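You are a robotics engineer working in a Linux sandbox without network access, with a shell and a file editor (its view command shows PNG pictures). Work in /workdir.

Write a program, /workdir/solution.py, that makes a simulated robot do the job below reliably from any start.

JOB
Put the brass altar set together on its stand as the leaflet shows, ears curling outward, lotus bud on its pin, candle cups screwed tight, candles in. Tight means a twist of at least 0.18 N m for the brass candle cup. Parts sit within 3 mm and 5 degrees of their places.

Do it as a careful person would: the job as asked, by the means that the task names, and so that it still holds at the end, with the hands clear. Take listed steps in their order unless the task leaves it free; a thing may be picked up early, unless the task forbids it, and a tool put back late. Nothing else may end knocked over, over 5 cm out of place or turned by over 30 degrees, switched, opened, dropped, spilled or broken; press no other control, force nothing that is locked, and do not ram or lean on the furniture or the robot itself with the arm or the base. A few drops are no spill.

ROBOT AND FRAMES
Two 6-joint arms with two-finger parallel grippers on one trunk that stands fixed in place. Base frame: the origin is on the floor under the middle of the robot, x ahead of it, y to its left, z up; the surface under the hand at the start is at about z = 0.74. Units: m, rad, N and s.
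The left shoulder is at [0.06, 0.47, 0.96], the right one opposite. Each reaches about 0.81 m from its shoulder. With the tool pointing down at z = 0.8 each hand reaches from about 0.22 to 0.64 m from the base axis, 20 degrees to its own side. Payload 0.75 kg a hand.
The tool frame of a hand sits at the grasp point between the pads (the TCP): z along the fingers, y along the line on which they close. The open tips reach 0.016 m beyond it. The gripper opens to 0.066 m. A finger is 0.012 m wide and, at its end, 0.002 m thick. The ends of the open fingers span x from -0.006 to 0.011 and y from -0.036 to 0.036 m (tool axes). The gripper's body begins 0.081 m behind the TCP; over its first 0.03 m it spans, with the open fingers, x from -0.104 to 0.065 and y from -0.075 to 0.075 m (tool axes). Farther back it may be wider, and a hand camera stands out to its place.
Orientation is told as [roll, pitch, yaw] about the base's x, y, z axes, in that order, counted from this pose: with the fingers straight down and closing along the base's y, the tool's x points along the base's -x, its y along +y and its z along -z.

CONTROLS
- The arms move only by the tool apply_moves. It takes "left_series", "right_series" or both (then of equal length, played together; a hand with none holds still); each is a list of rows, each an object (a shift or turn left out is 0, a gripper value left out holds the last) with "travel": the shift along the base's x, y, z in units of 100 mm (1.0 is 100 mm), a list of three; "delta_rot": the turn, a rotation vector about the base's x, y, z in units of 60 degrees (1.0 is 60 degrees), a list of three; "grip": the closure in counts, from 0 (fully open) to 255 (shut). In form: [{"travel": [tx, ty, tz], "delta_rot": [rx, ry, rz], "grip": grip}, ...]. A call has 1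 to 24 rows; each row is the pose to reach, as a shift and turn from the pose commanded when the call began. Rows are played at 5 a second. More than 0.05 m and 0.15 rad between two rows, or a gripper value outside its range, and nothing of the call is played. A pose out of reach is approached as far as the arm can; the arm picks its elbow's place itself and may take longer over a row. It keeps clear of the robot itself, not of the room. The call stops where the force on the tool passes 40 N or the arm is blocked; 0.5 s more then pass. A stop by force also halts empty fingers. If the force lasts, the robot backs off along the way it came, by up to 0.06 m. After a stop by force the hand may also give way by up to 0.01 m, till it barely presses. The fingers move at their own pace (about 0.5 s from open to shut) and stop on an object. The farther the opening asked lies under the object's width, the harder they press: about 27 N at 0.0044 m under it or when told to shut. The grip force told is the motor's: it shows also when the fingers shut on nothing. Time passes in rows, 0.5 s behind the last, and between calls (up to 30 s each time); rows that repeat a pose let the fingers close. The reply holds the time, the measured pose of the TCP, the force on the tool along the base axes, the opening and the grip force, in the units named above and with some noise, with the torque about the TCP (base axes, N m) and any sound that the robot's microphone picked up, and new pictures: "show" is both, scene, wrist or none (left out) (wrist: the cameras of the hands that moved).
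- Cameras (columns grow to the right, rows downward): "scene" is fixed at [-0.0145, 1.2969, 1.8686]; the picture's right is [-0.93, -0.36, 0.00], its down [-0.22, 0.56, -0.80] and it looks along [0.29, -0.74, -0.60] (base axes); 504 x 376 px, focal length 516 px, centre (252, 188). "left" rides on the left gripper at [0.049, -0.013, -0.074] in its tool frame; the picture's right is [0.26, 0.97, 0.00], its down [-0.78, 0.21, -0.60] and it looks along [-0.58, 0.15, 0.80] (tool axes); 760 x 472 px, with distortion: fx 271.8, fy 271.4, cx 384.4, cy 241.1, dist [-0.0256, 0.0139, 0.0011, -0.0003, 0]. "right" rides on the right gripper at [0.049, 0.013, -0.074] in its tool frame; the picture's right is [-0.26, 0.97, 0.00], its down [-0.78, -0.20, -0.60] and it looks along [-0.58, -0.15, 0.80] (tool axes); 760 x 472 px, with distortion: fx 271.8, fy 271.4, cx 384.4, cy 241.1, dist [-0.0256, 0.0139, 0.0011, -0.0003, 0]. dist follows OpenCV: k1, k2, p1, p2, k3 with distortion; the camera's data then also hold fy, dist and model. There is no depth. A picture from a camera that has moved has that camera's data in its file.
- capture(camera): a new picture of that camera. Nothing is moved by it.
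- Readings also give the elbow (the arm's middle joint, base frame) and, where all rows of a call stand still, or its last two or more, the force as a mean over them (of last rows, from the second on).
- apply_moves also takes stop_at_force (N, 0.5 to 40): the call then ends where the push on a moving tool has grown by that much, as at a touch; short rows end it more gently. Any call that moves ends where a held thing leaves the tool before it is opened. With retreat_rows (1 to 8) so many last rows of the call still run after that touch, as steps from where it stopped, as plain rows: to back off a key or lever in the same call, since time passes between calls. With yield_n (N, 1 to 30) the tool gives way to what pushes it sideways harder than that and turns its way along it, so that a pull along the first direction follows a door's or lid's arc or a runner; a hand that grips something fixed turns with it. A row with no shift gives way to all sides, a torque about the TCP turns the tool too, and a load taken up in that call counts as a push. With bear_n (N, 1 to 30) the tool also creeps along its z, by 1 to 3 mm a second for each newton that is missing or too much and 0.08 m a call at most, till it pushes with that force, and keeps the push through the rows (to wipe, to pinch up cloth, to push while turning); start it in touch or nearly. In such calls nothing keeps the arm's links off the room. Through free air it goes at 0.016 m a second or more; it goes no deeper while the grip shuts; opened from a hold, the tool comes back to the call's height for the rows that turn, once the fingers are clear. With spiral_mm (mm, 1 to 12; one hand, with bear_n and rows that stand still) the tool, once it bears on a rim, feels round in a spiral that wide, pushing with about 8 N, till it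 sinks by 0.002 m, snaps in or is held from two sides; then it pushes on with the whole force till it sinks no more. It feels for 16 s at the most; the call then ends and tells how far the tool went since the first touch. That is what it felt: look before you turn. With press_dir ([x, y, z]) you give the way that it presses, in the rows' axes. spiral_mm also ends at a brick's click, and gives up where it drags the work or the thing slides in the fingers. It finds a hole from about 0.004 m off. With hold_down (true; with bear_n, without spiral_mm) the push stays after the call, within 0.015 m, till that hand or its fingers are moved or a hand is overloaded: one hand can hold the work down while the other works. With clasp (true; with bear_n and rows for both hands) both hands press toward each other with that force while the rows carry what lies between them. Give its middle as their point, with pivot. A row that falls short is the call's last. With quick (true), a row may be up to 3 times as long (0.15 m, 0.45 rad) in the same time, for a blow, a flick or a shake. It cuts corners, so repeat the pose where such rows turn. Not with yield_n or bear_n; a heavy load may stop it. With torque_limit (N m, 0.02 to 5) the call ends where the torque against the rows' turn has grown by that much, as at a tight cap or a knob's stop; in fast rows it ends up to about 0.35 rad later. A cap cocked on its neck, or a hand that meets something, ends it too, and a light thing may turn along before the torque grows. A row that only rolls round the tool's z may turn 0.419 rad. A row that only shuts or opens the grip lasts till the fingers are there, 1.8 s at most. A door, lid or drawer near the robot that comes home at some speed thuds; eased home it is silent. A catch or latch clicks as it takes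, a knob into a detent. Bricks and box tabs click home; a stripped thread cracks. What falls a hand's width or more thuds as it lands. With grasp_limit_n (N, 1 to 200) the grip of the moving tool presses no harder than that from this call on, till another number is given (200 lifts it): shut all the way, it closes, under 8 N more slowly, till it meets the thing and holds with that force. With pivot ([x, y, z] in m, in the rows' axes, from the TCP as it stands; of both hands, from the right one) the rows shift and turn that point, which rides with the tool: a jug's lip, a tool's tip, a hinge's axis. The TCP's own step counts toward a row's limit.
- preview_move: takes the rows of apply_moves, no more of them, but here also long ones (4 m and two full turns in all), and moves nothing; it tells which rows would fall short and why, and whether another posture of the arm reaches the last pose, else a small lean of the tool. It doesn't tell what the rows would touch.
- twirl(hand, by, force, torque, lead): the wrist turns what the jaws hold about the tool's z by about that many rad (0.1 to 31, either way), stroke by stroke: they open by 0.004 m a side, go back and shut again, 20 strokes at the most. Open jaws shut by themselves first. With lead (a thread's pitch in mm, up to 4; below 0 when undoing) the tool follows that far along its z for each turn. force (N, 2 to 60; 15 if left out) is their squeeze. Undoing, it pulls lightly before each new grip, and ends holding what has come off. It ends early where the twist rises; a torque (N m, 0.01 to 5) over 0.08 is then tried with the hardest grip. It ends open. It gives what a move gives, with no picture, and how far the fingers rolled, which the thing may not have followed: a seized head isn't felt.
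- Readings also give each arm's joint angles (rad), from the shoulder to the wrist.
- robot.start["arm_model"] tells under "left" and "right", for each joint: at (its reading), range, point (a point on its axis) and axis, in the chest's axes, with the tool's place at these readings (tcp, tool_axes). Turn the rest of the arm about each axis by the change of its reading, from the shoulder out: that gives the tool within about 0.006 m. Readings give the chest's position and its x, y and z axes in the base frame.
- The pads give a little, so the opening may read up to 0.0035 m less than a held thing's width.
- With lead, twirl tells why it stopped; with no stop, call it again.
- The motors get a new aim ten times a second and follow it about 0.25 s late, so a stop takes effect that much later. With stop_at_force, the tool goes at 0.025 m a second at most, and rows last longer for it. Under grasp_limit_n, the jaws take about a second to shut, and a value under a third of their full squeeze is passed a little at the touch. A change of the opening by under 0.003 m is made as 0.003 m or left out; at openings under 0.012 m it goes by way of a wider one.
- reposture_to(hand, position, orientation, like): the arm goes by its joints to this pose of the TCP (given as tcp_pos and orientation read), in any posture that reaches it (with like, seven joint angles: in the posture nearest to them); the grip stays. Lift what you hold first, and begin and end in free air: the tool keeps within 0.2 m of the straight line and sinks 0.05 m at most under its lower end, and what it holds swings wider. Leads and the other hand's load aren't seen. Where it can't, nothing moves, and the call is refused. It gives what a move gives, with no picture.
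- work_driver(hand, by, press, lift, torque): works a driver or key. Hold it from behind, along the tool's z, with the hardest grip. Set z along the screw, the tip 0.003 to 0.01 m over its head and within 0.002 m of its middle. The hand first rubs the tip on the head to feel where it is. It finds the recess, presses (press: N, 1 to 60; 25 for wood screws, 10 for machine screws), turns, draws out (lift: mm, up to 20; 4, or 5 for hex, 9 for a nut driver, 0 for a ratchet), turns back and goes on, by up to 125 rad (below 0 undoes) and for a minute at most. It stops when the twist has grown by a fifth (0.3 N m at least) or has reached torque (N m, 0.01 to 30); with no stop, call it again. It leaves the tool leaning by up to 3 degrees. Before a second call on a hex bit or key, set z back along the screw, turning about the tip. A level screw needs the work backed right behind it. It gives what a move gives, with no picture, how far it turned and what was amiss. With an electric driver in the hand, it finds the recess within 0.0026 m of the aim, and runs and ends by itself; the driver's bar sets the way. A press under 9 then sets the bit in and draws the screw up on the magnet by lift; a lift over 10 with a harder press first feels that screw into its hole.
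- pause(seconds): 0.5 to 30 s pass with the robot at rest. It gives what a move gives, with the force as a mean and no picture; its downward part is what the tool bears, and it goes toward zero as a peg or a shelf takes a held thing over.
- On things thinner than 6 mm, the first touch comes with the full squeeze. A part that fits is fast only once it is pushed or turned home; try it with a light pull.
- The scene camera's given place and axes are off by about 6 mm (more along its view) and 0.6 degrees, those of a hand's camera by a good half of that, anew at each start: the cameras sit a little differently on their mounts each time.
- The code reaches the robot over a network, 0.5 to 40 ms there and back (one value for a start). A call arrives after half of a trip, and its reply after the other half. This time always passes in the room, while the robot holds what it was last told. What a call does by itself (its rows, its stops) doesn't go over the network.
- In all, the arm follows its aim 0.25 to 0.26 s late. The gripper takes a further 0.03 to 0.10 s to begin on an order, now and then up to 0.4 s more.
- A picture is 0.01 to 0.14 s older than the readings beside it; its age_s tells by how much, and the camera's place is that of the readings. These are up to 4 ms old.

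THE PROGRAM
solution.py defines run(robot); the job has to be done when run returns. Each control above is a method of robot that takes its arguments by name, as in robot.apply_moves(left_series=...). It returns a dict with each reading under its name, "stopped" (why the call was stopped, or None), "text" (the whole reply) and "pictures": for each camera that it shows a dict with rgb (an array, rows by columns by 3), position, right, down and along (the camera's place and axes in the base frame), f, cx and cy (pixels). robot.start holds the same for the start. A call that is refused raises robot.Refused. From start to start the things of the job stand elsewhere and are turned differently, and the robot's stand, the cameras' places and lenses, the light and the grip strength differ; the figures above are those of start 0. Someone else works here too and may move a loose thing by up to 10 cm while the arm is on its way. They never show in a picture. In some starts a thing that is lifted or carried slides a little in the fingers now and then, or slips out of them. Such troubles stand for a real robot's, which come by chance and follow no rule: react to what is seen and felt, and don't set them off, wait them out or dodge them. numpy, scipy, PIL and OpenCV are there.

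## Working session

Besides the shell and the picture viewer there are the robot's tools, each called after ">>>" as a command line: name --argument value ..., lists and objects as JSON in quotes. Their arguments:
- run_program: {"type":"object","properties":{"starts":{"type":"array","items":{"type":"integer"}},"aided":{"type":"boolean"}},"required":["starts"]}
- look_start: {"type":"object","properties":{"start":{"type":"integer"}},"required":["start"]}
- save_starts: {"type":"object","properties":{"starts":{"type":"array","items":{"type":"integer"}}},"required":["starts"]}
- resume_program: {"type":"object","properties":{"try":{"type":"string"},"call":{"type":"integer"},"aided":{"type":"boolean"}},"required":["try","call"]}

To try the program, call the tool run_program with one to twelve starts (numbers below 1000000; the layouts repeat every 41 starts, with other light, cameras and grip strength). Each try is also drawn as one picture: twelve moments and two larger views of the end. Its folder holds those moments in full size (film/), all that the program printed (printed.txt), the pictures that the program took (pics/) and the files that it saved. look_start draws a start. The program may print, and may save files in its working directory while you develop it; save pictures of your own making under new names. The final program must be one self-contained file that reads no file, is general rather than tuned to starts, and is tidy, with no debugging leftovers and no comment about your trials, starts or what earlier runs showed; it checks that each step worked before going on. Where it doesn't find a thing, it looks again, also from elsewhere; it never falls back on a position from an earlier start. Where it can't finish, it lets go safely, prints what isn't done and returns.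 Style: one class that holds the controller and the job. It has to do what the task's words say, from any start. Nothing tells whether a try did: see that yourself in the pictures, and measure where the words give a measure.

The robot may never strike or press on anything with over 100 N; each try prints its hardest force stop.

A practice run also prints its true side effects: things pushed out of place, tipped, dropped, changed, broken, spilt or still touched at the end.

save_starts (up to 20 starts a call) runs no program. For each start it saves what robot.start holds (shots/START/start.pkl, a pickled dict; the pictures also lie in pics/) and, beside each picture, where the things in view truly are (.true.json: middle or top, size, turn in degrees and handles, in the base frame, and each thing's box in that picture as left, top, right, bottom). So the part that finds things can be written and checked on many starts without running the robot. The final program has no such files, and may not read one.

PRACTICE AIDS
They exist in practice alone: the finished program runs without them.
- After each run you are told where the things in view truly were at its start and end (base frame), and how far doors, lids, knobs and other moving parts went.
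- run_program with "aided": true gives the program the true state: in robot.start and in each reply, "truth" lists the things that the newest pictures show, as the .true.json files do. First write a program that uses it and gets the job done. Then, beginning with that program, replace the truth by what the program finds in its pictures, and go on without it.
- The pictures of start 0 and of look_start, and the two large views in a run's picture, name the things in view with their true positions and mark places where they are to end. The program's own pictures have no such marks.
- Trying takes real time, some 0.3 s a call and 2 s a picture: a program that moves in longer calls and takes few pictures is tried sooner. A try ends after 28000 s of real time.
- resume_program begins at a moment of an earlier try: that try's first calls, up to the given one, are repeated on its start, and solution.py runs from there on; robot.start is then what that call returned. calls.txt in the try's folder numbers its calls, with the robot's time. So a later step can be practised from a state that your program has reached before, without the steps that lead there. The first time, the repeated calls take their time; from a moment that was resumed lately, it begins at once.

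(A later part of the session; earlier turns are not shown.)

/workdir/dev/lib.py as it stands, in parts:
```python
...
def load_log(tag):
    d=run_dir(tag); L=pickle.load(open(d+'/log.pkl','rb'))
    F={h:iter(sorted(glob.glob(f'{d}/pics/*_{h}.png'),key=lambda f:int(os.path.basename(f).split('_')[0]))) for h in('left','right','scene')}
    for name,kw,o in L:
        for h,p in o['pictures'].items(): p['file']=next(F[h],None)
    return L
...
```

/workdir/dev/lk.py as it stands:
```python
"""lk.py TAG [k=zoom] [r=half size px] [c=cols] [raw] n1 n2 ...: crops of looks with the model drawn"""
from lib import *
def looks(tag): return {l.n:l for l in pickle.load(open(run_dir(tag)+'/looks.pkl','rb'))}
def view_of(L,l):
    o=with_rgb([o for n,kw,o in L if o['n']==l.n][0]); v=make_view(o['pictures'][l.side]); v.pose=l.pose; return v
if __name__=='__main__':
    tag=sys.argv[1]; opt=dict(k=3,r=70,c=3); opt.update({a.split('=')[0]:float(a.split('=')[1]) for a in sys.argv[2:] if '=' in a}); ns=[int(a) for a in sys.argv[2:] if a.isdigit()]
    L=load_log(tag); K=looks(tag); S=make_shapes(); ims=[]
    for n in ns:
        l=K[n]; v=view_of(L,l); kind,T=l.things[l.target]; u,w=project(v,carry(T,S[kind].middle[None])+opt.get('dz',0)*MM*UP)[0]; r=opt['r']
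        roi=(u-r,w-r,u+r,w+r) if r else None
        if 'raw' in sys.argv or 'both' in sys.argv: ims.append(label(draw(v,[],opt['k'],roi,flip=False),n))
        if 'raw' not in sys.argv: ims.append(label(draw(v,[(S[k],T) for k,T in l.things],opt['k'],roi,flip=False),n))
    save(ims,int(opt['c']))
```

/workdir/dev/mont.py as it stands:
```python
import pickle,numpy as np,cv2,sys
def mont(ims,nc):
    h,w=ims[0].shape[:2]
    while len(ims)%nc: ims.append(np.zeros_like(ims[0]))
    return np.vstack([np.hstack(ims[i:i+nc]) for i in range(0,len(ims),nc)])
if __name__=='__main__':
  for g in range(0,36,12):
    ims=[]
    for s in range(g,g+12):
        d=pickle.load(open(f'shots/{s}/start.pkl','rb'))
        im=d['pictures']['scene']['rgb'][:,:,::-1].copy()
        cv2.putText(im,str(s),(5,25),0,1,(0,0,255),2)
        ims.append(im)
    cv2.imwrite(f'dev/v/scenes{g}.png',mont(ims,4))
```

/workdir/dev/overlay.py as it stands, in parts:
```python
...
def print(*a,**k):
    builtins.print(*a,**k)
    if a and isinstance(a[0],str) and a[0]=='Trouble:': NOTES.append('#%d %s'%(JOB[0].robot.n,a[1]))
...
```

```bash
cd /workdir/dev && timeout 300 python3 lk.py 038_start118 k=3.5 r=125 c=2 350 377 382 405 && cat ../src/c_vision.py | sed -n 1,215p
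```

```text
# ---------------------------------------------------------------- pictures

GRAZING = 0.1  # a face seen flatter than this mirrors what lies behind it and doesn't show


def camera_pose(picture):
    axes = np.array([picture['right'], picture['down'], picture['along']], float).T
    return frame(picture['position'], Rotation.from_matrix(axes).as_matrix())


def tinted(logs):
    """Log colours with more weight on hue than on brightness."""
    return logs * 3 ** 0.5 + logs.mean(-1, keepdims=True) * (3 ** -0.5 - 3 ** 0.5)


def warmer(warmth, ground):
    return np.clip((warmth - float(ground) - 0.15) / 0.35, 0, 1)


def make_view(picture):
    """A picture with its lens, its colours, their slopes, and how much warmer than the table each pixel is."""
    shades = picture['rgb'].astype(np.float32) + 25
    logs = cv2.GaussianBlur(np.log(shades), (0, 0), 0.7)
    warmth = logs[..., 0] - logs[..., 2]
    table = np.median(np.append(warmth[(warmth < -0.03) & (logs[..., 1] > np.log(100))], -0.25))
    soft = cv2.GaussianBlur(tinted(logs), (0, 0), 0.8)
    return Record(rgb=picture['rgb'], shades=cv2.GaussianBlur(shades, (0, 0), 0.7),
                  warmth=warmth, foreground=warmer(warmth, table),
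                  slopes=[cv2.Sobel(soft, cv2.CV_32F, i, 1 - i, scale=0.25) for i in (1, 0)],
                  focal=np.array([picture['f'], picture.get('fy', picture['f'])]),
                  centre=np.array([picture['cx'], picture['cy']]), lens=np.array(picture.get('dist', np.zeros(5))),
                  free=np.ones(warmth.shape, np.float32))


def pixels(view, points):
    """Pixels of points given in the camera's axes; points far outside the field of view stay outside."""
    flat = points[..., :2] / np.maximum(points[..., 2:], 1e-3)
    x, y = flat[..., 0], flat[..., 1]
    k1, k2, p1, p2, _ = view.lens
    square = np.minimum(x * x + y * y, 4)
    gain = 1 + k1 * square + k2 * square ** 2 + np.clip(2 * p1 * y + 2 * p2 * x, -0.1, 0.1)
    return np.stack([x * gain + p2 * square, y * gain + p1 * square], -1) * view.focal + view.centre


def project(view, points):
    return pixels(view, (points - view.pose[:3, 3]) @ view.pose[:3, :3])


def sample(image, spots):
    """Bilinear samples at a 2-D array of pixels; zero outside the picture."""
    return cv2.remap(image, np.clip(spots, -9, 9999).astype(np.float32), None, cv2.INTER_LINEAR)


def silhouette(view, solids, pose):
    """The pixels that convex solids cover."""
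    covered = np.zeros(view.free.shape, np.uint8)
    for solid in solids:
        points = carry(inv(view.pose) @ pose, solid)
        front, back = points[points[:, 2] >= 0.004], points[points[:, 2] < 0.004]
        if len(front):
            share = (front[:, None, 2:] - 0.004) / (front[:, None, 2:] - back[:, 2:])
            points = np.vstack([front, (front[:, None] + share * (back - front[:, None])).reshape(-1, 3)])
            points = points / points[:, 2:]
            loop = points[cv2.convexHull(points[:, :2].astype(np.float32), returnPoints=False)[:, 0]]
            loop = np.linspace(loop, np.roll(loop, -1, 0), 12, endpoint=False, axis=1).reshape(-1, 3)
            cv2.fillPoly(covered, [(np.clip(pixels(view, loop), -2e4, 2e4) * 16).astype(np.int32)], 1, shift=4)
    return covered


def hidden(shape, points, eye):
    """Which points the shape hides from the eye, all in the shape's axes."""
    here = points @ shape.planes[:, :3].T + shape.planes[:, 3]
    there = shape.planes[:, :3] @ eye + shape.planes[:, 3]
    with np.errstate(divide='ignore', invalid='ignore'):
        share = here / (here - there)
    enter = np.maximum.reduceat(np.where(here > 0, np.where(there > 0, 2, share), 0), shape.first, axis=1)
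    leave = np.minimum.reduceat(np.where((here <= 0) & (there > 0), share, 1), shape.first, axis=1)
    return (enter < leave).any(1)


def outline(view, shape, pose, others=(), spacing=3.0, rim_only=False):
    """Evenly spaced points on the visible edges of a shape, with their pixels and outward normals."""
    eye = carry(inv(pose), view.pose[None, :3, 3])[0]
    sight = eye - shape.ends.mean(1, keepdims=True)
    facing = (sight * shape.normals).sum(2) > GRAZING * norm(sight, axis=2)
    limb = facing[:, 0] != facing[:, 1]
    rim_only = rim_only or shape.rim_only
    edges = np.nonzero(limb if rim_only else limb | (facing[:, 0] & shape.sharp))[0]
    start, along = shape.ends[edges, 0], shape.ends[edges, 1] - shape.ends[edges, 0]
    sight = sight[edges, 0]
    counts = norm(np.cross(along, sight), axis=1) / np.maximum((sight ** 2).sum(1), 9e-4) * view.focal[0] / spacing
    marks = np.arange(0.5, counts.sum() - 1e-6)
    i = np.searchsorted(np.cumsum(counts), marks)
    points = start[i] + along[i] * (1 - (np.cumsum(counts)[i] - marks) / counts[i])[:, None]
    outward = shape.normals[edges[i]].sum(1)
    outward /= norm(outward, axis=1)[:, None] + 1e-9
    across = np.cross(along[i], points - eye)
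    across *= (np.where((across * outward).sum(1) < 0, -1, 1) / (norm(across, axis=1) + 1e-12))[:, None]
    spots = project(view, carry(pose, points))
    keep = sample(view.free, spots[None])[0] > 0.99 if len(i) else np.zeros(0, bool)
    keep[keep] = ~hidden(shape, (points + 2e-4 * outward)[keep], eye)
    if rim_only:
        keep[keep] = ~hidden(shape, (eye + 3 * (points + 3e-4 * across - eye))[keep], eye)
    for other, place in others:
        relative = inv(place) @ pose
        origin = carry(relative, eye[None])[0]
        ends = carry(relative, points + 2e-4 * outward)
        rays = ends - origin
        share = np.clip((rays @ (other.middle - origin)) / (rays * rays).sum(1), 0, 1)
        near = keep & (norm(origin + share[:, None] * rays - other.middle, axis=1) < other.radius)
        if near.any():
            keep[near] = ~hidden(other, ends[near], origin)
    points, spots = points[keep], spots[keep]
    tangent = project(view, carry(pose, points + 1e-3 * along[i][keep])) - spots
    normals = tangent[:, ::-1] * [1, -1] / (norm(tangent, axis=1)[:, None] + 1e-12)
    side = ((project(view, carry(pose, points + 1e-4 * across[keep])) - spots) * normals).sum(1)
    return Record(points=points, spots=spots, normals=normals * np.where(side < 0, -1, 1)[:, None],
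                  limb=limb[edges[i]][keep], share=keep.mean() if len(keep) else 0.0)


def edges_near(view, line, reach):
    """Offsets and strengths of the colour steps along each normal of an outline."""
    steps = np.arange(-reach, reach + 0.01, 0.5)
    normals = line.normals[:, None]
    spots, tangents = line.spots[:, None] + steps[:, None] * normals, normals[..., ::-1] * [-1, 1]
    ahead, behind = (sum(sample(view.shades, spots + side * normals + k * tangents) for k in (-1, 0, 1))
                     for side in (0.7, -0.7))
    level = np.sqrt(ahead.max(1, keepdims=True) * np.maximum(ahead.min(1, keepdims=True), 75)) + 1
    size = norm(tinted((ahead - behind) / level), axis=2) * (sample(view.free, spots) > 0.99)
    before, at, after = size[:, :-2], size[:, 1:-1], size[:, 2:]
    peak = (at >= before) & (at > after) & (before > 0) & (after > 0)
    fine = np.clip((before - after) / np.minimum(before - 2 * at + after, -1e-6), -1, 1) / 4
    return steps[1:-1] + fine, peak * (at ** 2 / (at ** 2 + 0.15 ** 2)) ** 2


def pull(edges, at, width):
    """How far, and how surely, the picture's edges pull outline points that have moved by `at`."""
    offsets, strengths = edges
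    offsets = offsets - at[:, None]
    weights = strengths * np.exp(-0.5 * (offsets / width) ** 2)
    total = weights.sum(1)
    return (weights * offsets).sum(1) / (total + 1e-9), total / (total + 0.25)


def pixel_slopes(view, pose, line):
    """Pixel shift along each normal for a step of the thing (shift, and turn about its origin)."""
    axes, levers = view.pose[:3, :3], line.points @ pose[:3, :3].T
    points = (pose[:3, 3] + levers - view.pose[:3, 3]) @ axes
    flat = line.normals * view.focal / points[:, 2:]
    shift = np.c_[flat, -(flat * points[:, :2]).sum(1) / points[:, 2]] @ axes.T
    return np.c_[shift, np.cross(levers, shift)]


def lever(offset):
    """Turns a step about one point into the same step about a point that lies `offset` from it."""
    matrix = np.eye(6)
    matrix[:3, 3:] = np.cross(np.eye(3), offset).T
    return matrix


def contrast(view, line, poses, depth=2.0):
    """For each pose: summed foreground inside less outside the outline, and the number of points seen."""
    spots = project(view, carry(poses, line.points))
    seen = sample(view.free, spots)
    step = sample(view.foreground, spots - depth * line.normals) - sample(view.foreground, spots + depth * line.normals)
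    return (step * seen).sum(1), seen.sum(1)


def edginess(view, line, poses):
    """For each pose: summed strength of the colour steps across the outline, and the number of points seen."""
    spots = project(view, carry(poses, line.points))
    seen = sample(view.free, spots)
    x, y = (sample(slope, spots) for slope in view.slopes)
    nx, ny = line.normals[:, :1], line.normals[:, 1:]
    across, along = ((x * nx + y * ny) ** 2).sum(2), ((y * nx - x * ny) ** 2).sum(2)
    return (np.maximum(across - 2 * along, 0) / (across + 0.15 ** 2) * seen).sum(1), seen.sum(1)


def match(views, shape, poses, others=(), measures=(contrast, edginess), spacing=4.0):
    """How well the pictures show the shape at each of some nearby poses (0 to 1), and on how many points."""
    base = poses[norm(poses[:, :3, 3] - poses[:, :3, 3].mean(0), axis=1).argmin()]
    score, count = np.zeros(len(poses)), np.zeros(len(poses))
    for measure in measures:
        total, count = np.zeros(len(poses)), np.zeros(len(poses))
        for view in views:
            line = outline(view, shape, base, others, spacing, rim_only=measure is contrast)
            if len(line.points) >= 6:
                value, seen = measure(view, line, poses)
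                total, count = total + value, count + seen
        score += total / (count + 8) / len(measures)
    return score, count


def lattice(*ranges):
    """All combinations of evenly spaced values; each range is (half extent, step)."""
    axes = [np.arange(-round(extent / step), round(extent / step) + 1) * step for extent, step in ranges]
    return np.stack(np.meshgrid(*axes, indexing='ij'), -1).reshape(-1, len(axes))


def seek(view, shape, pose, spread, others, seed):
    """The step, within what the covariance `spread` allows, that brings an outline near the picture's edges."""
    random, stiffness = np.random.default_rng(seed), inv(spread)
    step, cloud = np.zeros(6), spread
    size = shape.halves.max(0).min() * view.focal[0] / norm(carry(pose, shape.middle[None])[0] - view.pose[:3, 3])
    for _ in range(9):
        line = outline(view, shape, nudged(pose, step), others, spacing=4 + size / 8)
        if len(line.points) < 8:
            break
        slopes = pixel_slopes(view, nudged(pose, step), line)
        blur = np.sqrt(((slopes @ cloud) * slopes).sum(1).mean())
        if blur < 1.2:
            break
        rim = outline(view, shape, nudged(pose, step), others, spacing=4 + size / 8, rim_only=True)
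```

View /workdir/dev/v/a.png

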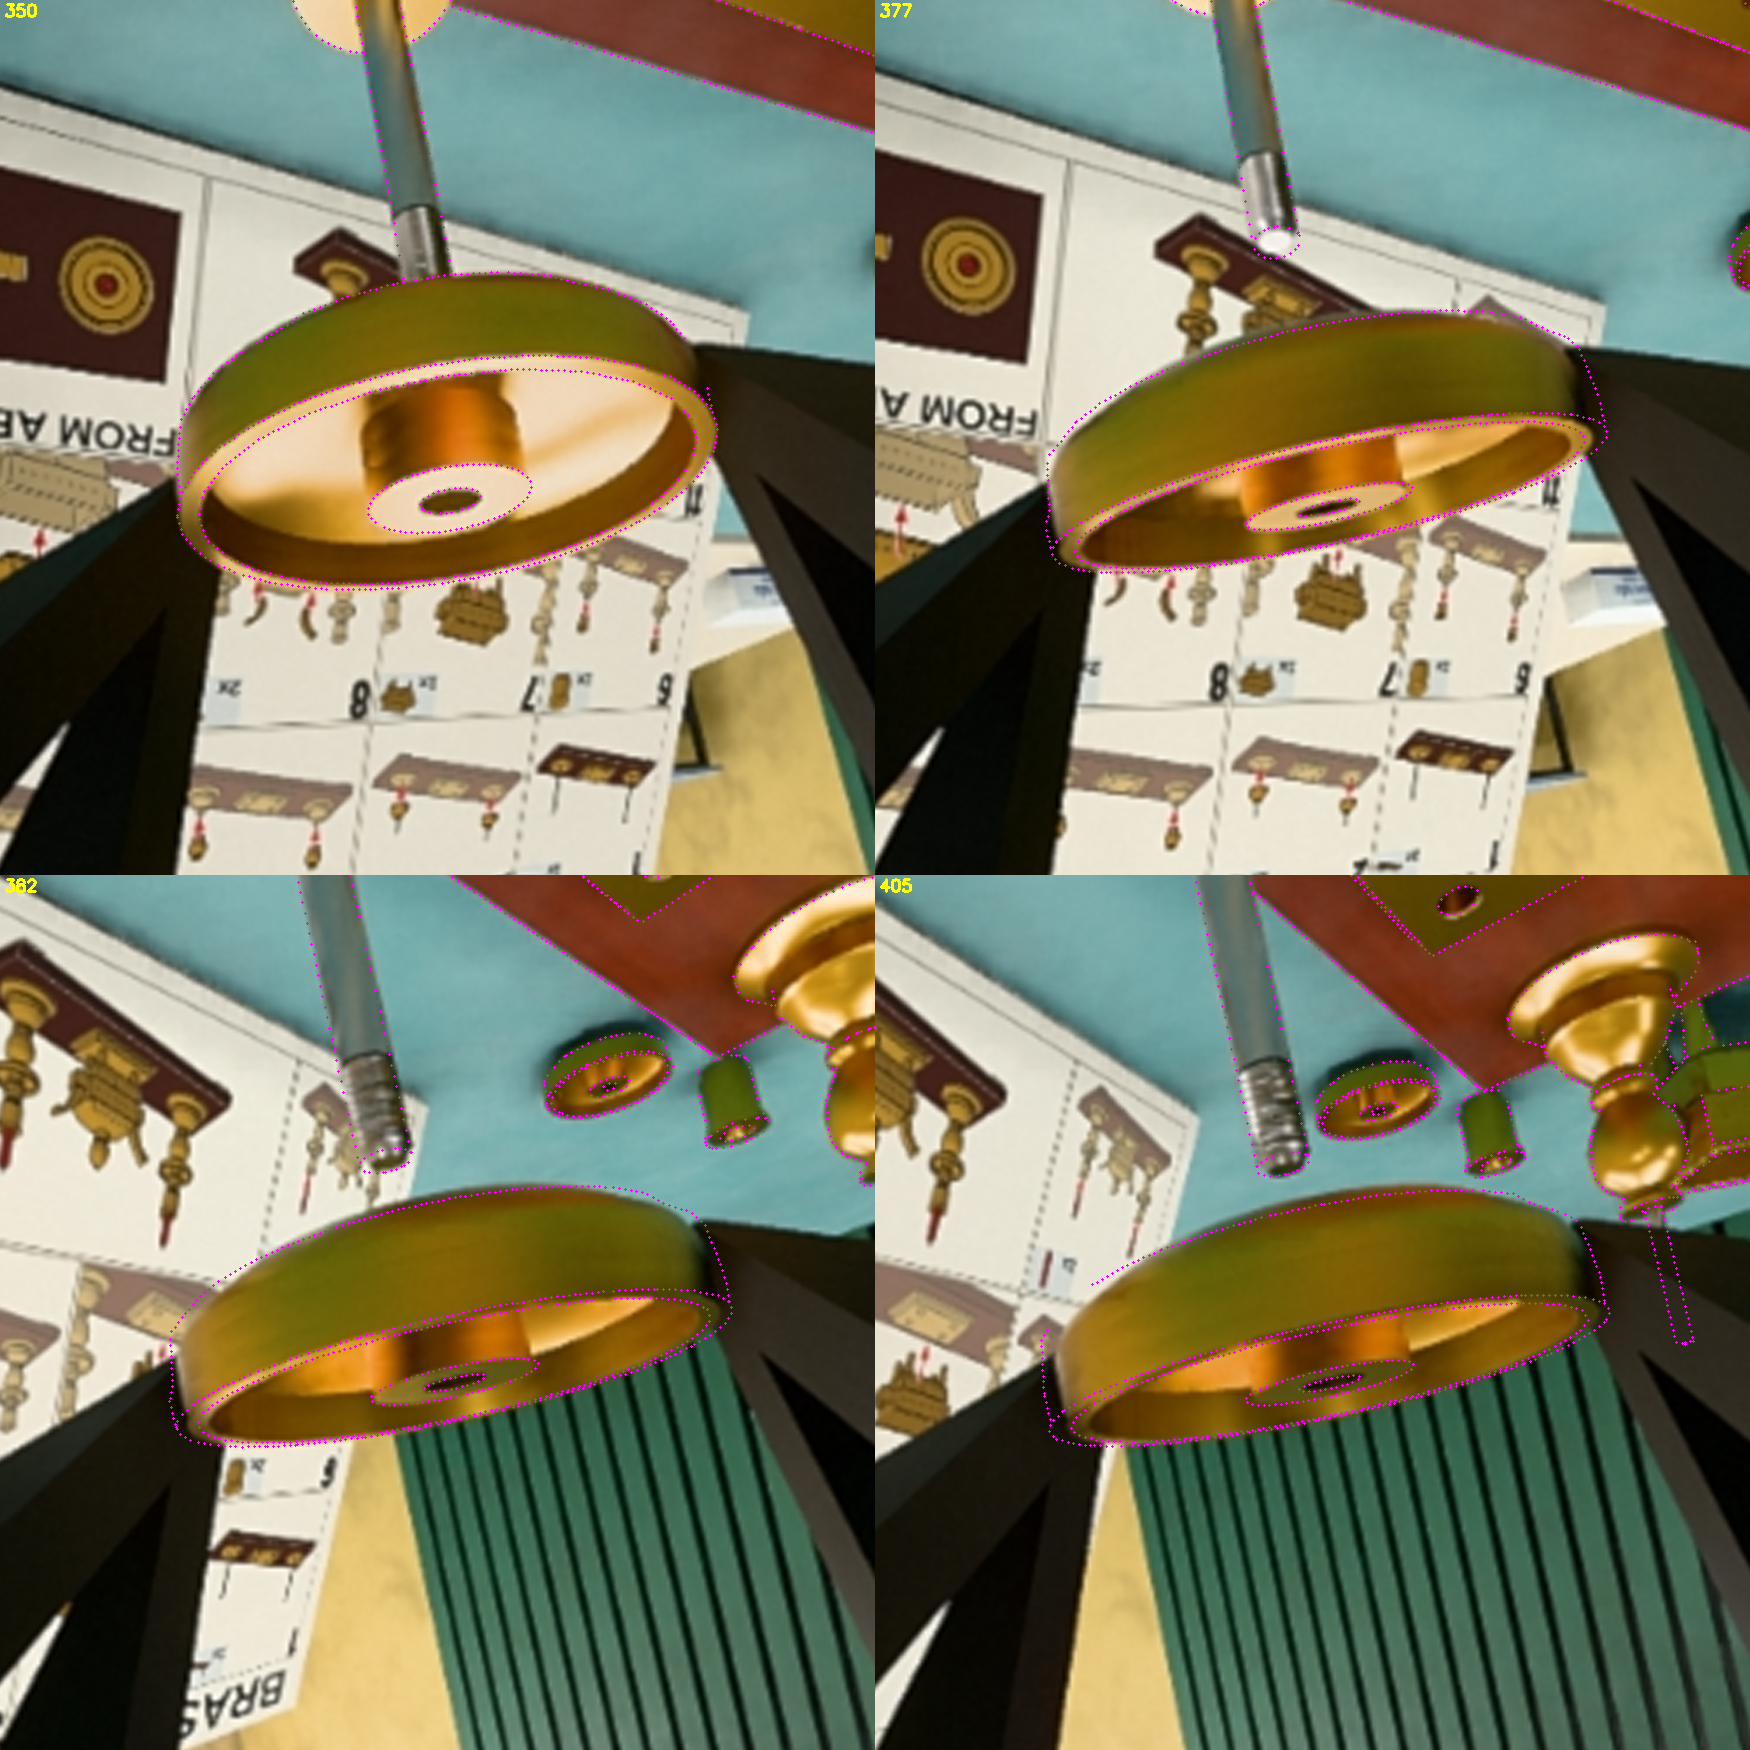

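```bash
cd /workdir && sed -n 215,345p src/c_vision.py; cat src/b_shapes.py
```

```text
        rim = outline(view, shape, nudged(pose, step), others, spacing=4 + size / 8, rim_only=True)
        steps = step + 1.3 * random.standard_normal((500, 6)) @ np.linalg.cholesky(cloud).T
        poses = nudged(pose, steps)
        score = edginess(view, line, poses)[0] / len(line.points) - 0.004 * ((steps @ stiffness) * steps).sum(1)
        if len(rim.points):
            score += contrast(view, rim, poses, np.clip(blur / 2, 2, 2 + size / 2))[0] / (len(rim.points) + 10)
        best = steps[np.argsort(-score)[:25]]
        step = best[:4].mean(0)
        cloud = (best - step).T @ (best - step) / len(best) + 0.03 * cloud
    return step


def align(view, shape, pose, spread, others, step):
    """Draws a shape's edges onto the picture's: the step, the information gained, and the share of edges that show."""
    stiffness = inv(spread)
    for width in (2.0, 1.2, 0.9):
        moved, before = nudged(pose, step), step
        line = outline(view, shape, moved, others, spacing=2.5)
        if len(line.points) < 12:
            return Record(step=np.zeros(6), information=np.zeros((6, 6)), support=0.0, count=0, surprise=0.0, share=0.0)
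        edges, slopes = edges_near(view, line, np.ceil(3 * width)), pixel_slopes(view, moved, line)
        for _ in range(3):
            offsets, weights = pull(edges, slopes @ (step - before), width)
            weighted = slopes.T * weights / (3 * width ** 2)
            step = step + np.linalg.solve(weighted @ slopes + stiffness, weighted @ offsets - stiffness @ step)
    return Record(step=step, information=weighted @ slopes, support=(weights * (abs(offsets) < 1)).mean(),
                  count=len(weights), surprise=np.sqrt(step @ stiffness @ step), share=line.share)


def fit(view, shape, pose, spread, others=(), tries=1):
    """The best alignment of a shape with a picture, from where it is thought to be and from some searches round it."""
    starts = [np.zeros(6)] + [seek(view, shape, pose, spread, others, seed) for seed in range(tries)]
    fits = [align(view, shape, pose, spread, others, start) for start in starts]
    count = np.median([found.count for found in fits])
    return max(fits, key=lambda found: found.support * min(found.count / (count + 1), 1) - 0.003 * found.surprise ** 2)


GRID, LEVELS = 2.5 * MM, TABLE + np.arange(7, 62, 6) * MM
GROUND = np.stack(np.meshgrid(np.arange(0.12, 0.86, GRID), np.arange(-0.76, 0.76, GRID), [0.0], indexing='ij'), -1)[:, :, 0]


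def occupancy(views, height):
    """A map of the table that is high where all views show foreground at this height, and low where one doesn't."""
    points, total, weight = GROUND + height * UP, 0, 0
    for view in views:
        spots = project(view, points)
        seen = sample(view.unexplained, spots) * np.minimum(0.3 / norm(points - view.pose[:3, 3], axis=2), 1) ** 2
        total, weight = total + seen * sample(view.foreground, spots), weight + seen
    return (((total + 0.03) / (weight + 0.06)) ** 2).astype(np.float32)


def footprint(shape, axes):
    """A filter that answers to the shape's outline from above, with free table round it."""
    half = int((shape.radius + norm(shape.middle)) / GRID) + 8
    inside = np.zeros((2 * half + 1, 2 * half + 1), np.uint8)
    for solid in shape.solids:
        cells = ((solid @ axes.T)[:, 1::-1] / GRID + half) * 16
        cv2.fillConvexPoly(inside, cv2.convexHull(cells.astype(np.int32)), 1, shift=4)
    around = cv2.dilate(inside, cv2.getStructuringElement(cv2.MORPH_ELLIPSE, (11, 11))) - inside
    return (inside / inside.sum() - around / around.sum()).astype(np.float32)


def blobs(maps, radius):
    """The likeliest middles of a thing of some size, from the occupancy at each of the LEVELS."""
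    size = np.array([0.3, 1, 1]) * radius / GRID
    answer = gaussian_filter(maps, size / 2) - gaussian_filter(maps, size * (0.5, 2, 2))
    peaks = np.argwhere((answer == maximum_filter(answer, 17)) & (answer > 0.08))
    return [GROUND[i, j] + LEVELS[k] * UP for k, i, j in peaks[np.argsort(-answer[tuple(peaks.T)])]]


def floors_near(point, others):
    """The heights of the table and of the pieces of other things on which something near a point may rest."""
    floors = {TABLE}
    for shape, pose in others:
        beyond = carry(inv(pose), point[None]) - shape.centres
        drops = beyond[:, 2] - shape.halves[:, 2]
        broad = (shape.halves[:, :2] > 0.02) & (abs(beyond) < shape.halves + 0.01)[:, :2]
        floors.update((point[2] - drops[broad.all(1) & (drops > -0.02)]).round(3))
    return np.array(sorted(floors))


def tumbled_poses(views, shape, spins, middle, others):
    """The poses, in any orientation, in which a shape at rest near a point matches the pictures best."""
    def placed(axes, spots, *how):
        poses = frame(spots - axes @ shape.middle * (1 - UP) - (shape.corners @ axes[2]).min() * UP, axes)
        scores = match(views, shape, poses, *how)[0]
        return Record(score=scores.max(), pose=poses[scores.argmax()], spot=spots[scores.argmax()])

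    wide, fine = (lattice((extent, step), (extent, step), (0, 1)) * MM
                  for extent, step in ((np.clip(0.75 * shape.radius / MM, 15, 24), 3), (4, 1)))
    spots = np.vstack([wide + (*middle[:2], floor) for floor in floors_near(middle, others)])
    found = [placed(axes, spots, (), (contrast, edginess), 7.0) for spin in spins
             for axes in euler('ZYZ', np.arange(140) * 2.4, np.arccos(np.linspace(1, -1, 140)), spin)]
    for count, size in ((16, 9), (12, 6), (10, 4), (8, 3)):
        turns, kept = turn(np.vstack([np.zeros(3), np.eye(3), -np.eye(3)]) * size * DEG), []
        for entry in sorted(found, key=score_of, reverse=True):
            apart = [abs(entry.pose - other.pose)[:3, 0 if len(spins) > 1 else 2:3].max() for other in kept]
            if len(kept) < count and min(apart, default=1) > 0.4:
                kept.append(entry)
        found = [max((placed(axes, entry.spot + fine, others) for axes in entry.pose[:3, :3] @ turns), key=score_of)
                 for entry in kept]
    return found


def fitted_support(views, shape, pose, others):
    """The share of a shape's edges that show when it is fitted to each picture by itself."""
    root = lever(-pose[:3, :3] @ shape.middle) * doubt(1.5, 1.5, 4, 4)
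    fits = [fit(view, shape, pose, root @ root.T, others) for view in views]
    return sum(found.support * found.count for found in fits) / (sum(found.count for found in fits) + 5)


def score_of(entry):
    return entry.score


def clearest(views, point, count=7):
    """The views that show a point from nearest by."""
    worth = [sample(view.free, project(view, point + lattice(*[(0.012, 0.012)] * 3))[None]).mean()
             / norm(point - view.pose[:3, 3]) for view in views]
    return [views[i] for i in np.argsort(worth)[::-1][:count] if worth[i] > 0]


def bore_shows(views, shape, pose):
    """How much darker than the face round it the middle of a part's top is (0 to 1)."""
    points = carry(pose, np.vstack([ring(1.2, 0, count=4), ring(6.5, 0, count=8)]) * MM + shape.corners[:, 2].max() * UP)
    spots = [project(view, points)[None] for view in views]
    shades = [tinted(np.log(sample(view.shades, at)[0])).sum(1)
              for view, at in zip(views, spots) if sample(view.free, at).min() > 0.99]
    return np.median([np.clip(np.median(shade[4:]) - shade[:4].min(), 0, 1) for shade in shades]) if shades else 0.5


# ---------------------------------------------------------------- shapes of the parts (mm, origin under the middle)

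TURNED = {  # convex pieces as (radius, height) outlines, and the radii of the circles on the top face
    'bell': ([[(22.8, 0), (23.1, 8.4), (18, 17.3), (9.2, 25.7)], [(9.2, 25.7), (10.6, 26.8), (10.9, 30)]], [3.5]),
    'vase': ([[(11.5, 0), (11.8, 1.5), (9.5, 4.9)], [(9.5, 4.9), (14.8, 14.4), (16.4, 22.8), (16.3, 28.6), (13.9, 33), (7.2, 39)],
              [(7.2, 39), (10.4, 42), (11, 45)]], [3.1]),
    'pan': ([[(12.4, 0), (26.4, 5.2), (28.2, 7), (28.9, 12.2), (28.8, 15)]], [26.7, 9, 3.3]),
    'neck': ([[(10, 0), (10.4, 3), (7.1, 5.2)], [(7.1, 5.2), (11.1, 7.8), (11.8, 15.9), (7.2, 19.7)],
              [(7.2, 19.7), (10.4, 21), (10.4, 24)]], [3]),
    'cup': ([[(12.2, 0), (13.1, 1.4), (13, 28)], [(13, 28), (15.6, 33.1), (15.5, 34)]], [8.1]),
    'bud': ([[(9.8, 0), (10.3, 1), (8.2, 3.4)],
             [(8.2, 3.4), (11.4, 8.2), (12.6, 16), (11.4, 23.6), (5.6, 32), (0.8, 37)]], []),
    'candle': ([[(6.5, 0), (6.5, 57.4), (3, 63)]], []),
}
ROD_SPAN, ROD_TOP, FOOT_TOP, PLATE_TOP = 135, 161, 36, 38.8
SOCKET_SPAN, SOCKET_TOP, POT_TOP, EAR_PEG = 48.6, 62, 74, 14.5
SLOTS, CANDLE_HOLES, CANDLE_SEAT, HOLDER_TOP = (4, 68), (-38, -82), 4, 20
LEAFLET_SPAN, BORE_MOUTH = 210, 4.5
THREADED = ('bell', 'vase', 'pan', 'neck')
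EAR_OUTER = [(-5.3, 0), (-3.6, 11.6), (2.5, 23.6), (12, 32.9), (22, 38.9)]
EAR_INNER = [(5.4, 0), (7.4, 12.1), (12.6, 23.8), (18.5, 29.3), (23.8, 34.5)]
SIGNS = list(itertools.product((-1, 1), repeat=2))


def ring(radius, z, x=0, y=0, count=28):
    angles = np.arange(count) * 2 * np.pi / count
    return np.c_[x + radius * np.cos(angles), y + radius * np.sin(angles), np.full(count, float(z))]


def lathe(outline, x=0, y=0, count=28):
    return np.vstack([ring(radius, z, x, y, count) for radius, z in outline])


def oblong(a, b, z, x=0, y=0):
    return np.array([[x - a, y - b, z], [x + a, y - b, z], [x + a, y + b, z], [x - a, y + b, z]], float)


def block(levels, x=0, y=0):
    """A stack of oblongs, each (half length, half width, height) and, if its corners are cut, by how much."""
    return np.vstack([oblong(a - i, b - j, z, x, y) for a, b, z, *cut in levels
                      for i, j in ([(0, *cut), (*cut, 0)] if cut else [(0, 0)])])


def prism(points, half_width):
    return np.array([[x, y, z] for x, z in points for y in (-half_width, half_width)], float)


def make_shape(solids, marks=(), rim_only=False):
    """Edges, faces and bounding primitives of a union of convex solids, with flat loops drawn on it."""
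    solids = [np.asarray(solid, float) * MM for solid in solids]
    hulls = [ConvexHull(solid) for solid in solids]
    planes = [hull.equations[np.unique(hull.equations.round(5), axis=0, return_index=True)[1]] for hull in hulls]
    ends, normals = [], []
    for solid, hull in zip(solids, hulls):
        face, corner = np.nonzero(hull.neighbors > np.arange(len(hull.neighbors))[:, None])
        pairs = solid[hull.simplices[face[:, None], (corner[:, None] + [1, 2]) % 3]]
        sides = hull.equations[np.c_[face, hull.neighbors[face, corner]], :3]
        probes = pairs.mean(1, keepdims=True) + (0.4 * sides - 0.3 * sides[:, ::-1]) * MM
        buried = np.any([(probes @ plane[:, :3].T + plane[:, 3]).max(-1) < 0 for plane in planes], (0, 2))
        keep = ((sides[:, 0] * sides[:, 1]).sum(1) < 0.9999) & ~buried
        ends.append(pairs[keep])
        normals.append(sides[keep])
    sharp = [(sides[:, 0] * sides[:, 1]).sum(1) < 0.65 for sides in normals]
    for loop in marks:
        ends.append(np.stack([loop, np.roll(loop, -1, 0)], 1) * MM)
        normals.append(np.tile(UP if loop[0, 2] else -UP, (len(loop), 2, 1)))
        sharp.append(np.ones(len(loop), bool))
    low, high = np.array([s.min(0) for s in solids]), np.array([s.max(0) for s in solids])
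    centres, halves, middle = (low + high) / 2, (high - low) / 2, (low.min(0) + high.max(0)) / 2
    turned = [norm((s - c)[:, :2], axis=1).max() < 1.01 * h[:2].min() for s, c, h in zip(solids, centres, halves)]
    corners = np.vstack(solids)
    return Record(solids=solids, corners=corners, planes=np.vstack(planes),
                  first=np.cumsum([0] + [len(p) for p in planes[:-1]]), ends=np.vstack(ends),
                  normals=np.vstack(normals), sharp=np.concatenate(sharp), rim_only=rim_only,
                  centres=centres, halves=halves, rounding=halves[:, 0] * turned,
                  middle=middle, radius=norm(corners - middle, axis=1).max())


def make_shapes():
    shapes = {}
    for kind, (pieces, circles) in TURNED.items():
        marks = [ring(radius, pieces[-1][-1][1]) for radius in circles] + [ring(BORE_MOUTH, 0)] * (kind in THREADED)
        shapes[kind] = make_shape([lathe(piece, count=36) for piece in pieces], marks)
    rods = (-ROD_SPAN, ROD_SPAN)
    shapes['stand'] = make_shape(
        [block([(183.8 - inset, 63.9 - inset, z, 1.5)
                for inset, z in ((0.9, 7.7), (0, 9.7), (0, 22.2), (0.4, 23.7), (1.5, 24.8), (3, 25.2))]),
         block([(50.7, 38, 25.2), (50.7, 38, 28.5)]), block([(46, 32, 28.5), (46, 32, PLATE_TOP)])]
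        + [lathe([(34, 25.2), (34, 29.7), (26.2, FOOT_TOP)], x, count=40) for x in rods]
        + [lathe([(2.9, FOOT_TOP), (2.9, ROD_TOP)], x, count=16) for x in rods],
        [ring(5.6, PLATE_TOP, 28 * i, 16 * j, 16) for i, j in SIGNS])
    shapes['holder'] = make_shape([block([(100, 22, 0), (100, 22, 20)])], [oblong(4.3, 6.3, 20, x) for x in SLOTS])
    shapes['pot'] = make_shape(
        [block([(40, 26, 47), (40, 26, POT_TOP)]), block([(35.2, 22, 25.8, 3.6), (41.5, 28, 37.6, 5.8), (42, 27.9, 48.1, 5.8)])]
        + [block([(41, 0.7, 71), (41, 0.7, 73.8)], 0, 26.5 * i) for i in (-1, 1)]
        + [block([(9.8, 10.7, 45), (9.8, 10.7, SOCKET_TOP)], 47 * i) for i in (-1, 1)]
        + [lathe(piece, 28 * i, 16 * j, 12) for i, j in SIGNS
           for piece in ([(3.6, 0), (4.4, 9.6)], [(4.4, 9.6), (6.6, 21.5), (7.3, 25.8)])],
        [oblong(36.1, 21.7, POT_TOP)] + [oblong(4.5, 6.4, SOCKET_TOP, SOCKET_SPAN * i) for i in (-1, 1)])
    shapes['lid'] = make_shape(
        [block([(35.2, 19.8, 0), (35.2, 19.8, 6.5)]),
         block([(39.5, 26.6, 6, 5.2), (39.5, 26.6, 11.1, 5.2), (33.8, 21.3, 20, 4.5), (22.4, 14.5, 27, 5.3), (9.5, 9.5, 30.4, 2)]),
         lathe([(10.7, 27), (10.7, 39.4)]), lathe([(2.6, 39.4), (2.6, 48.5), (2, 50.3)], count=12)])
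    shapes['ear'] = make_shape(
        [block([(3, 4.9, -EAR_PEG), (3.8, 6, -11.9), (3.8, 6, 0)]), prism(ring(4.8, 0, 25.9, 38.4, 16)[:, :2], 8)]
        + [prism(EAR_OUTER[i:i + 2] + EAR_INNER[i:i + 2], 7.7) for i in range(4)])
    return shapes


def finger_solids(opening):
    """Blade, heel and root of both fingers in tool axes; their inner faces close in toward the tips."""
    def slab(points):
        return np.array([[x, opening / MM / 2 + 0.099 * (15 - z) + side * thick, z]
                         for x, z, thick in points for side in (0, 1)])
    blade = slab([(-2.6, 15.3, 1.8), (7.1, 15.3, 1.8), (16.1, -30.5, 17.6), (19.5, -44, 19.7), (-26.9, -51.6, 20)])
    heel = slab([(x, z, 19.7) for x, z, _ in ring(9.6, 0, 16.5, -50, 16)])
    root = slab([(-26.9, -51.6, 19.7), (16.9, -51.6, 19.7), (16.9, -81, 21), (-22.4, -81, 21)])
    return [solid * [1, side, 1] for solid in (blade, heel, root) for side in (1, -1)]


def distance_to(shape, points):
    """Distance of points, given in the shape's axes, from the boxes and cylinders round its pieces."""
    beyond = abs(points[..., None, :] - shape.centres) - shape.halves
    flat = np.maximum(beyond[..., :2] + shape.rounding[:, None], 0)
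    side = np.hypot(flat[..., 0], flat[..., 1]) - shape.rounding
    return np.hypot(np.maximum(side, 0), np.maximum(beyond[..., 2], 0)).min(-1)


def poises(kind, shape):
    """The poses, but for their place, in which a part that is let go lies on its side or drops back onto its foot."""
    tilts = {'bell': (30, 50, 120), 'pan': (35, 60, 78), 'lid': (40,), 'pot': (15, 90)}.get(kind, (90,))
    axes = np.concatenate([euler('ZX', np.arange(0, 360, 45) * DEG, tilt * DEG) for tilt in tilts])
    return frame((TABLE - (axes[:, 2] @ shape.corners.T).min(1, keepdims=True)) * UP - axes @ shape.middle * (1 - UP), axes)


def rests(kind):
    """The poses, but for their place, in which a part is laid out on the table."""
    if kind == 'ear':
        ways = frame(8 * MM * UP, euler('X', np.array([90, -90]) * DEG))
        return (upright(0, 0, TABLE, np.arange(0, 360, 12) * DEG)[:, None] @ ways).reshape(-1, 4, 4)
    return upright(0, 0, TABLE, np.arange(0, 180, 180 if kind in TURNED else 6 if kind == 'holder' else 12) * DEG)
```

```bash
cd /workdir/runs/038_start118 && sed -n 322,341p printed.txt | cut -c1-200; cd /workdir/dev; python3 - <<'E'
from lib import *
L=load_log('038_start118')
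for n,kw,o in L:
    if 350<=o['n']<=376: print(o['n'],n,np.array(o['right_tcp_pos'])*1e3,o['right_contact_force'],o['right_opening'],[ (t['centre'],t['tilt']) for t in o.get('truth',[]) if 'pan' in t['name']][:2])
E
```

```text
  look #348 pan sup 0.62 n343 sur 0.7 step [-0.3 -0.  -0.2 -0.1  0.5  0.1] | stand 0.69 0.7 | at [578.3 -77.2 179.7] lean 0.8 true [579. -74.] z[179. 195.] tilt 0 yaw 72.0 
    glide #349 z 191.9 err [ 1.3 -1.7  0.3  0.2 -0.  -0.4] F [1.3 1.2 0.6] lags 0.02/-0.02 -0.14/-0.08
  look #350 pan sup 0.63 n343 sur 0.2 step [-0.1  0.  -0.   0.   0.1 -0.1] | stand 0.70 1.0 | at [582.6 -78.6 170.8] lean 0.2 true [583. -76.] z[170. 186.] tilt 1 yaw 72.0 
    glide #351 z 184.9 err [ 0.8 -1.3  0.1 -0.1 -0.1  0.3] F [0.9 0.3 0.5] lags 0.03/-0.01 -0.14/-0.08
    glide #352 z 184.9 err [ 1.5 -1.9 -0.4 -0.  -0.1 -0.2] F [ 1.4  1.2 -0.8] lags 0.03/-0.01 -0.14/-0.08
    glide #353 z 184.9 err [ 1.1 -1.  -0.   0.1 -0.1 -0.1] F [ 3.5  2.  -2.1] lags 0.03/-0.01 -0.18/-0.05
    glide #354 z 181.9 err [ 0.2 -0.8 -0.5 -0.  -0.1 -0.2] F [0.7 0.5 1. ] lags 0.03/-0.01 -0.18/-0.05
    glide #355 z 178.9 err [-0.3 -0.4  1.2 -0.1 -0.  -0.2] F [-2.7 -2.9  2.4] lags 0.03/-0.01 -0.18/-0.05
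    glide #356 z 175.9 err [ 0.3  0.1  3.9  0.1 -0.3 -0.2] F [-4.2 -4.1  7.1] lags 0.03/-0.01 -0.18/-0.05
    glide #357 z 172.9 err [ 1.2  0.9  6.1  0.4 -0.7 -0.2] F [-1.4 -1.7  7.2] lags 0.03/-0.01 -0.18/-0.05
    glide #358 z 169.9 err [ 1.2  0.9  9.1  0.5 -0.8 -0.2] F [-4.8 -3.7  7.4] lags 0.03/-0.01 -0.18/-0.05
    glide #359 z 166.9 err [ 1.6  1.3 11.7  0.6 -1.  -0.1] F [-3.7 -3.5 11.2] lags 0.03/-0.01 -0.18/-0.05
    glide #361 z 171.1 err [ 0.5  0.1  2.7 -0.  -0.  -0.1] F [-0.8 -0.3  1.5] lags 0.03/-0.01 -0.18/-0.05
    glide #362 z 168.1 err [ 0.4 -0.1  4.2 -0.1 -0.1 -0.1] F [-3.4 -3.6  8.2] lags 0.03/-0.01 -0.18/-0.05
    glide #363 z 165.1 err [ 0.5 -0.1  7.1  0.1 -0.2 -0.2] F [-6.2 -5.6 12.3] lags 0.03/-0.01 -0.18/-0.05
    glide #364 z 162.1 err [ 0.6 -0.1 10.   0.1 -0.2 -0.2] F [-10.7  -7.9  12.6] lags 0.03/-0.01 -0.18/-0.05
  look #375 pan sup 0.65 n324 sur 1.6 step [-5.8 -3.7  2.2 -8.8  9.8 -0.6] | stand 0.69 0.4 | at [575.6 -80.1 152.5] lean 12.2 true [580. -75.] z[143. 174.] tilt 12 yaw 75.0 
    glide #376 z 201.9 err [-0.3 -0.1 -0.2 -0.   0.3  0.2] F [ 0.7  0.2 -3.7] lags 0.03/-0.01 -0.18/-0.05
  look #377 pan sup 0.67 n326 sur 1.1 step [ 0.7  0.5 -0.3  0.7 -0.5  0.1] | stand 0.69 0.5 | at [575.4 -80.3 182.9] lean 12.5 true [580. -75.] z[173. 204.] tilt 12 yaw 74.0 
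    swing #378 right q [ 27  27  83  11  33 -16] miss [ 0.2 -0.1  0.3 -0.1 -0.1  0.4]
350 apply_moves [578.1 -79.2 934.9] [0.2, 0.8, 1.0] 0.057 [([0.692, 0.24, 0.747], 0), ([0.583, -0.076, 0.918], 1)]
351 apply_moves [577.6 -78.8 928.1] [0.9, 0.3, 0.5] 0.057 [([0.692, 0.24, 0.747], 0), ([0.582, -0.076, 0.911], 0)]
352 apply_moves [578.3 -79.4 927.6] [1.4, 1.2, -0.8] 0.057 [([0.692, 0.24, 0.747], 0), ([0.583, -0.076, 0.911], 1)]
353 apply_moves [577.9 -78.5 928. ] [3.5, 2.0, -2.1] 0.057 [([0.692, 0.24, 0.747], 0), ([0.582, -0.075, 0.911], 1)]
354 apply_moves [576.9 -78.3 924.5] [0.7, 0.5, 1.0] 0.057 [([0.692, 0.24, 0.747], 0), ([0.581, -0.075, 0.908], 1)]
355 apply_moves [576.5 -77.9 923.2] [-2.7, -2.9, 2.4] 0.057 [([0.692, 0.24, 0.747], 0), ([0.581, -0.075, 0.906], 0)]
356 apply_moves [577.  -77.5 922.9] [-4.2, -4.1, 7.1] 0.0572 [([0.692, 0.24, 0.747], 0), ([0.581, -0.074, 0.906], 2)]
357 apply_moves [577.9 -76.7 922.1] [-1.4, -1.7, 7.2] 0.0572 [([0.692, 0.24, 0.747], 0), ([0.582, -0.074, 0.906], 8)]
358 apply_moves [577.9 -76.7 922.1] [-4.8, -3.7, 7.4] 0.057 [([0.692, 0.24, 0.747], 0), ([0.582, -0.074, 0.906], 9)]
359 apply_moves [578.4 -76.3 921.7] [-3.7, -3.5, 11.2] 0.0572 [([0.692, 0.24, 0.747], 0), ([0.582, -0.074, 0.906], 12)]
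360 apply_moves [577.1 -76.9 917.2] [-4.7, -4.0, -1.3] 0.057 [([0.692, 0.24, 0.747], 0), ([0.581, -0.074, 0.901], 14)]
361 apply_moves [577.6 -76.8 916.9] [-0.8, -0.3, 1.5] 0.057 [([0.692, 0.24, 0.747], 0), ([0.581, -0.075, 0.901], 14)]
362 apply_moves [577.4 -77.  915.4] [-3.4, -3.6, 8.2] 0.057 [([0.692, 0.24, 0.747], 0), ([0.581, -0.075, 0.899], 14)]
363 apply_moves [577.5 -77.  915.3] [-6.2, -5.6, 12.3] 0.057 [([0.692, 0.24, 0.747], 0), ([0.581, -0.075, 0.899], 14)]
364 apply_moves [577.6 -77.  915.2] [-10.7, -7.9, 12.6] 0.057 [([0.692, 0.24, 0.747], 0), ([0.581, -0.075, 0.899], 14)]
365 apply_moves [577.3 -77.1 915.4] [-9.8, -6.6, 2.9] 0.057 [([0.692, 0.24, 0.747], 0), ([0.581, -0.075, 0.899], 14)]
366 apply_moves [577.3 -77.1 915.4] [1.0, 0.7, 0.2] 0.057 [([0.692, 0.24, 0.747], 0), ([0.581, -0.075, 0.899], 14)]
367 apply_moves [576.9 -77.2 915.3] [6.7, 5.1, -1.0] 0.057 [([0.692, 0.24, 0.747], 0), ([0.581, -0.075, 0.899], 14)]
368 apply_moves [577.  -77.3 915.1] [-5.6, -3.2, 3.1] 0.057 [([0.692, 0.24, 0.747], 0), ([0.581, -0.075, 0.899], 13)]
369 apply_moves [577.5 -77.1 915. ] [-12.1, -7.9, 5.5] 0.057 [([0.692, 0.24, 0.747], 0), ([0.581, -0.075, 0.899], 13)]
370 apply_moves [577.6 -77.  914.9] [-15.0, -11.1, 5.0] 0.057 [([0.692, 0.24, 0.747], 0), ([0.581, -0.075, 0.899], 13)]
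371 apply_moves [577.3 -77.  915. ] [0.4, -0.7, 1.1] 0.057 [([0.692, 0.24, 0.747], 0), ([0.581, -0.075, 0.899], 13)]
372 apply_moves [577.4 -77.3 914.7] [8.5, 6.0, -0.1] 0.057 [([0.692, 0.24, 0.747], 0), ([0.581, -0.075, 0.898], 13)]
373 apply_moves [577.1 -77.5 914.7] [11.5, 9.7, -3.5] 0.057 [([0.692, 0.24, 0.747], 0), ([0.581, -0.075, 0.898], 12)]
374 apply_moves [576.4 -77.3 914.5] [-0.3, 0.4, -1.3] 0.057 [([0.692, 0.24, 0.747], 0), ([0.58, -0.075, 0.898], 12)]
375 apply_moves [576.4 -77.3 914.5] [0.4, 0.9, -1.1] 0.057 [([0.692, 0.24, 0.747], 0), ([0.58, -0.075, 0.898], 12)]
376 apply_moves [576.3 -77.5 944.8] [0.7, 0.2, -3.7] 0.057 [([0.692, 0.24, 0.747], 0), ([0.58, -0.075, 0.928], 12)]
```

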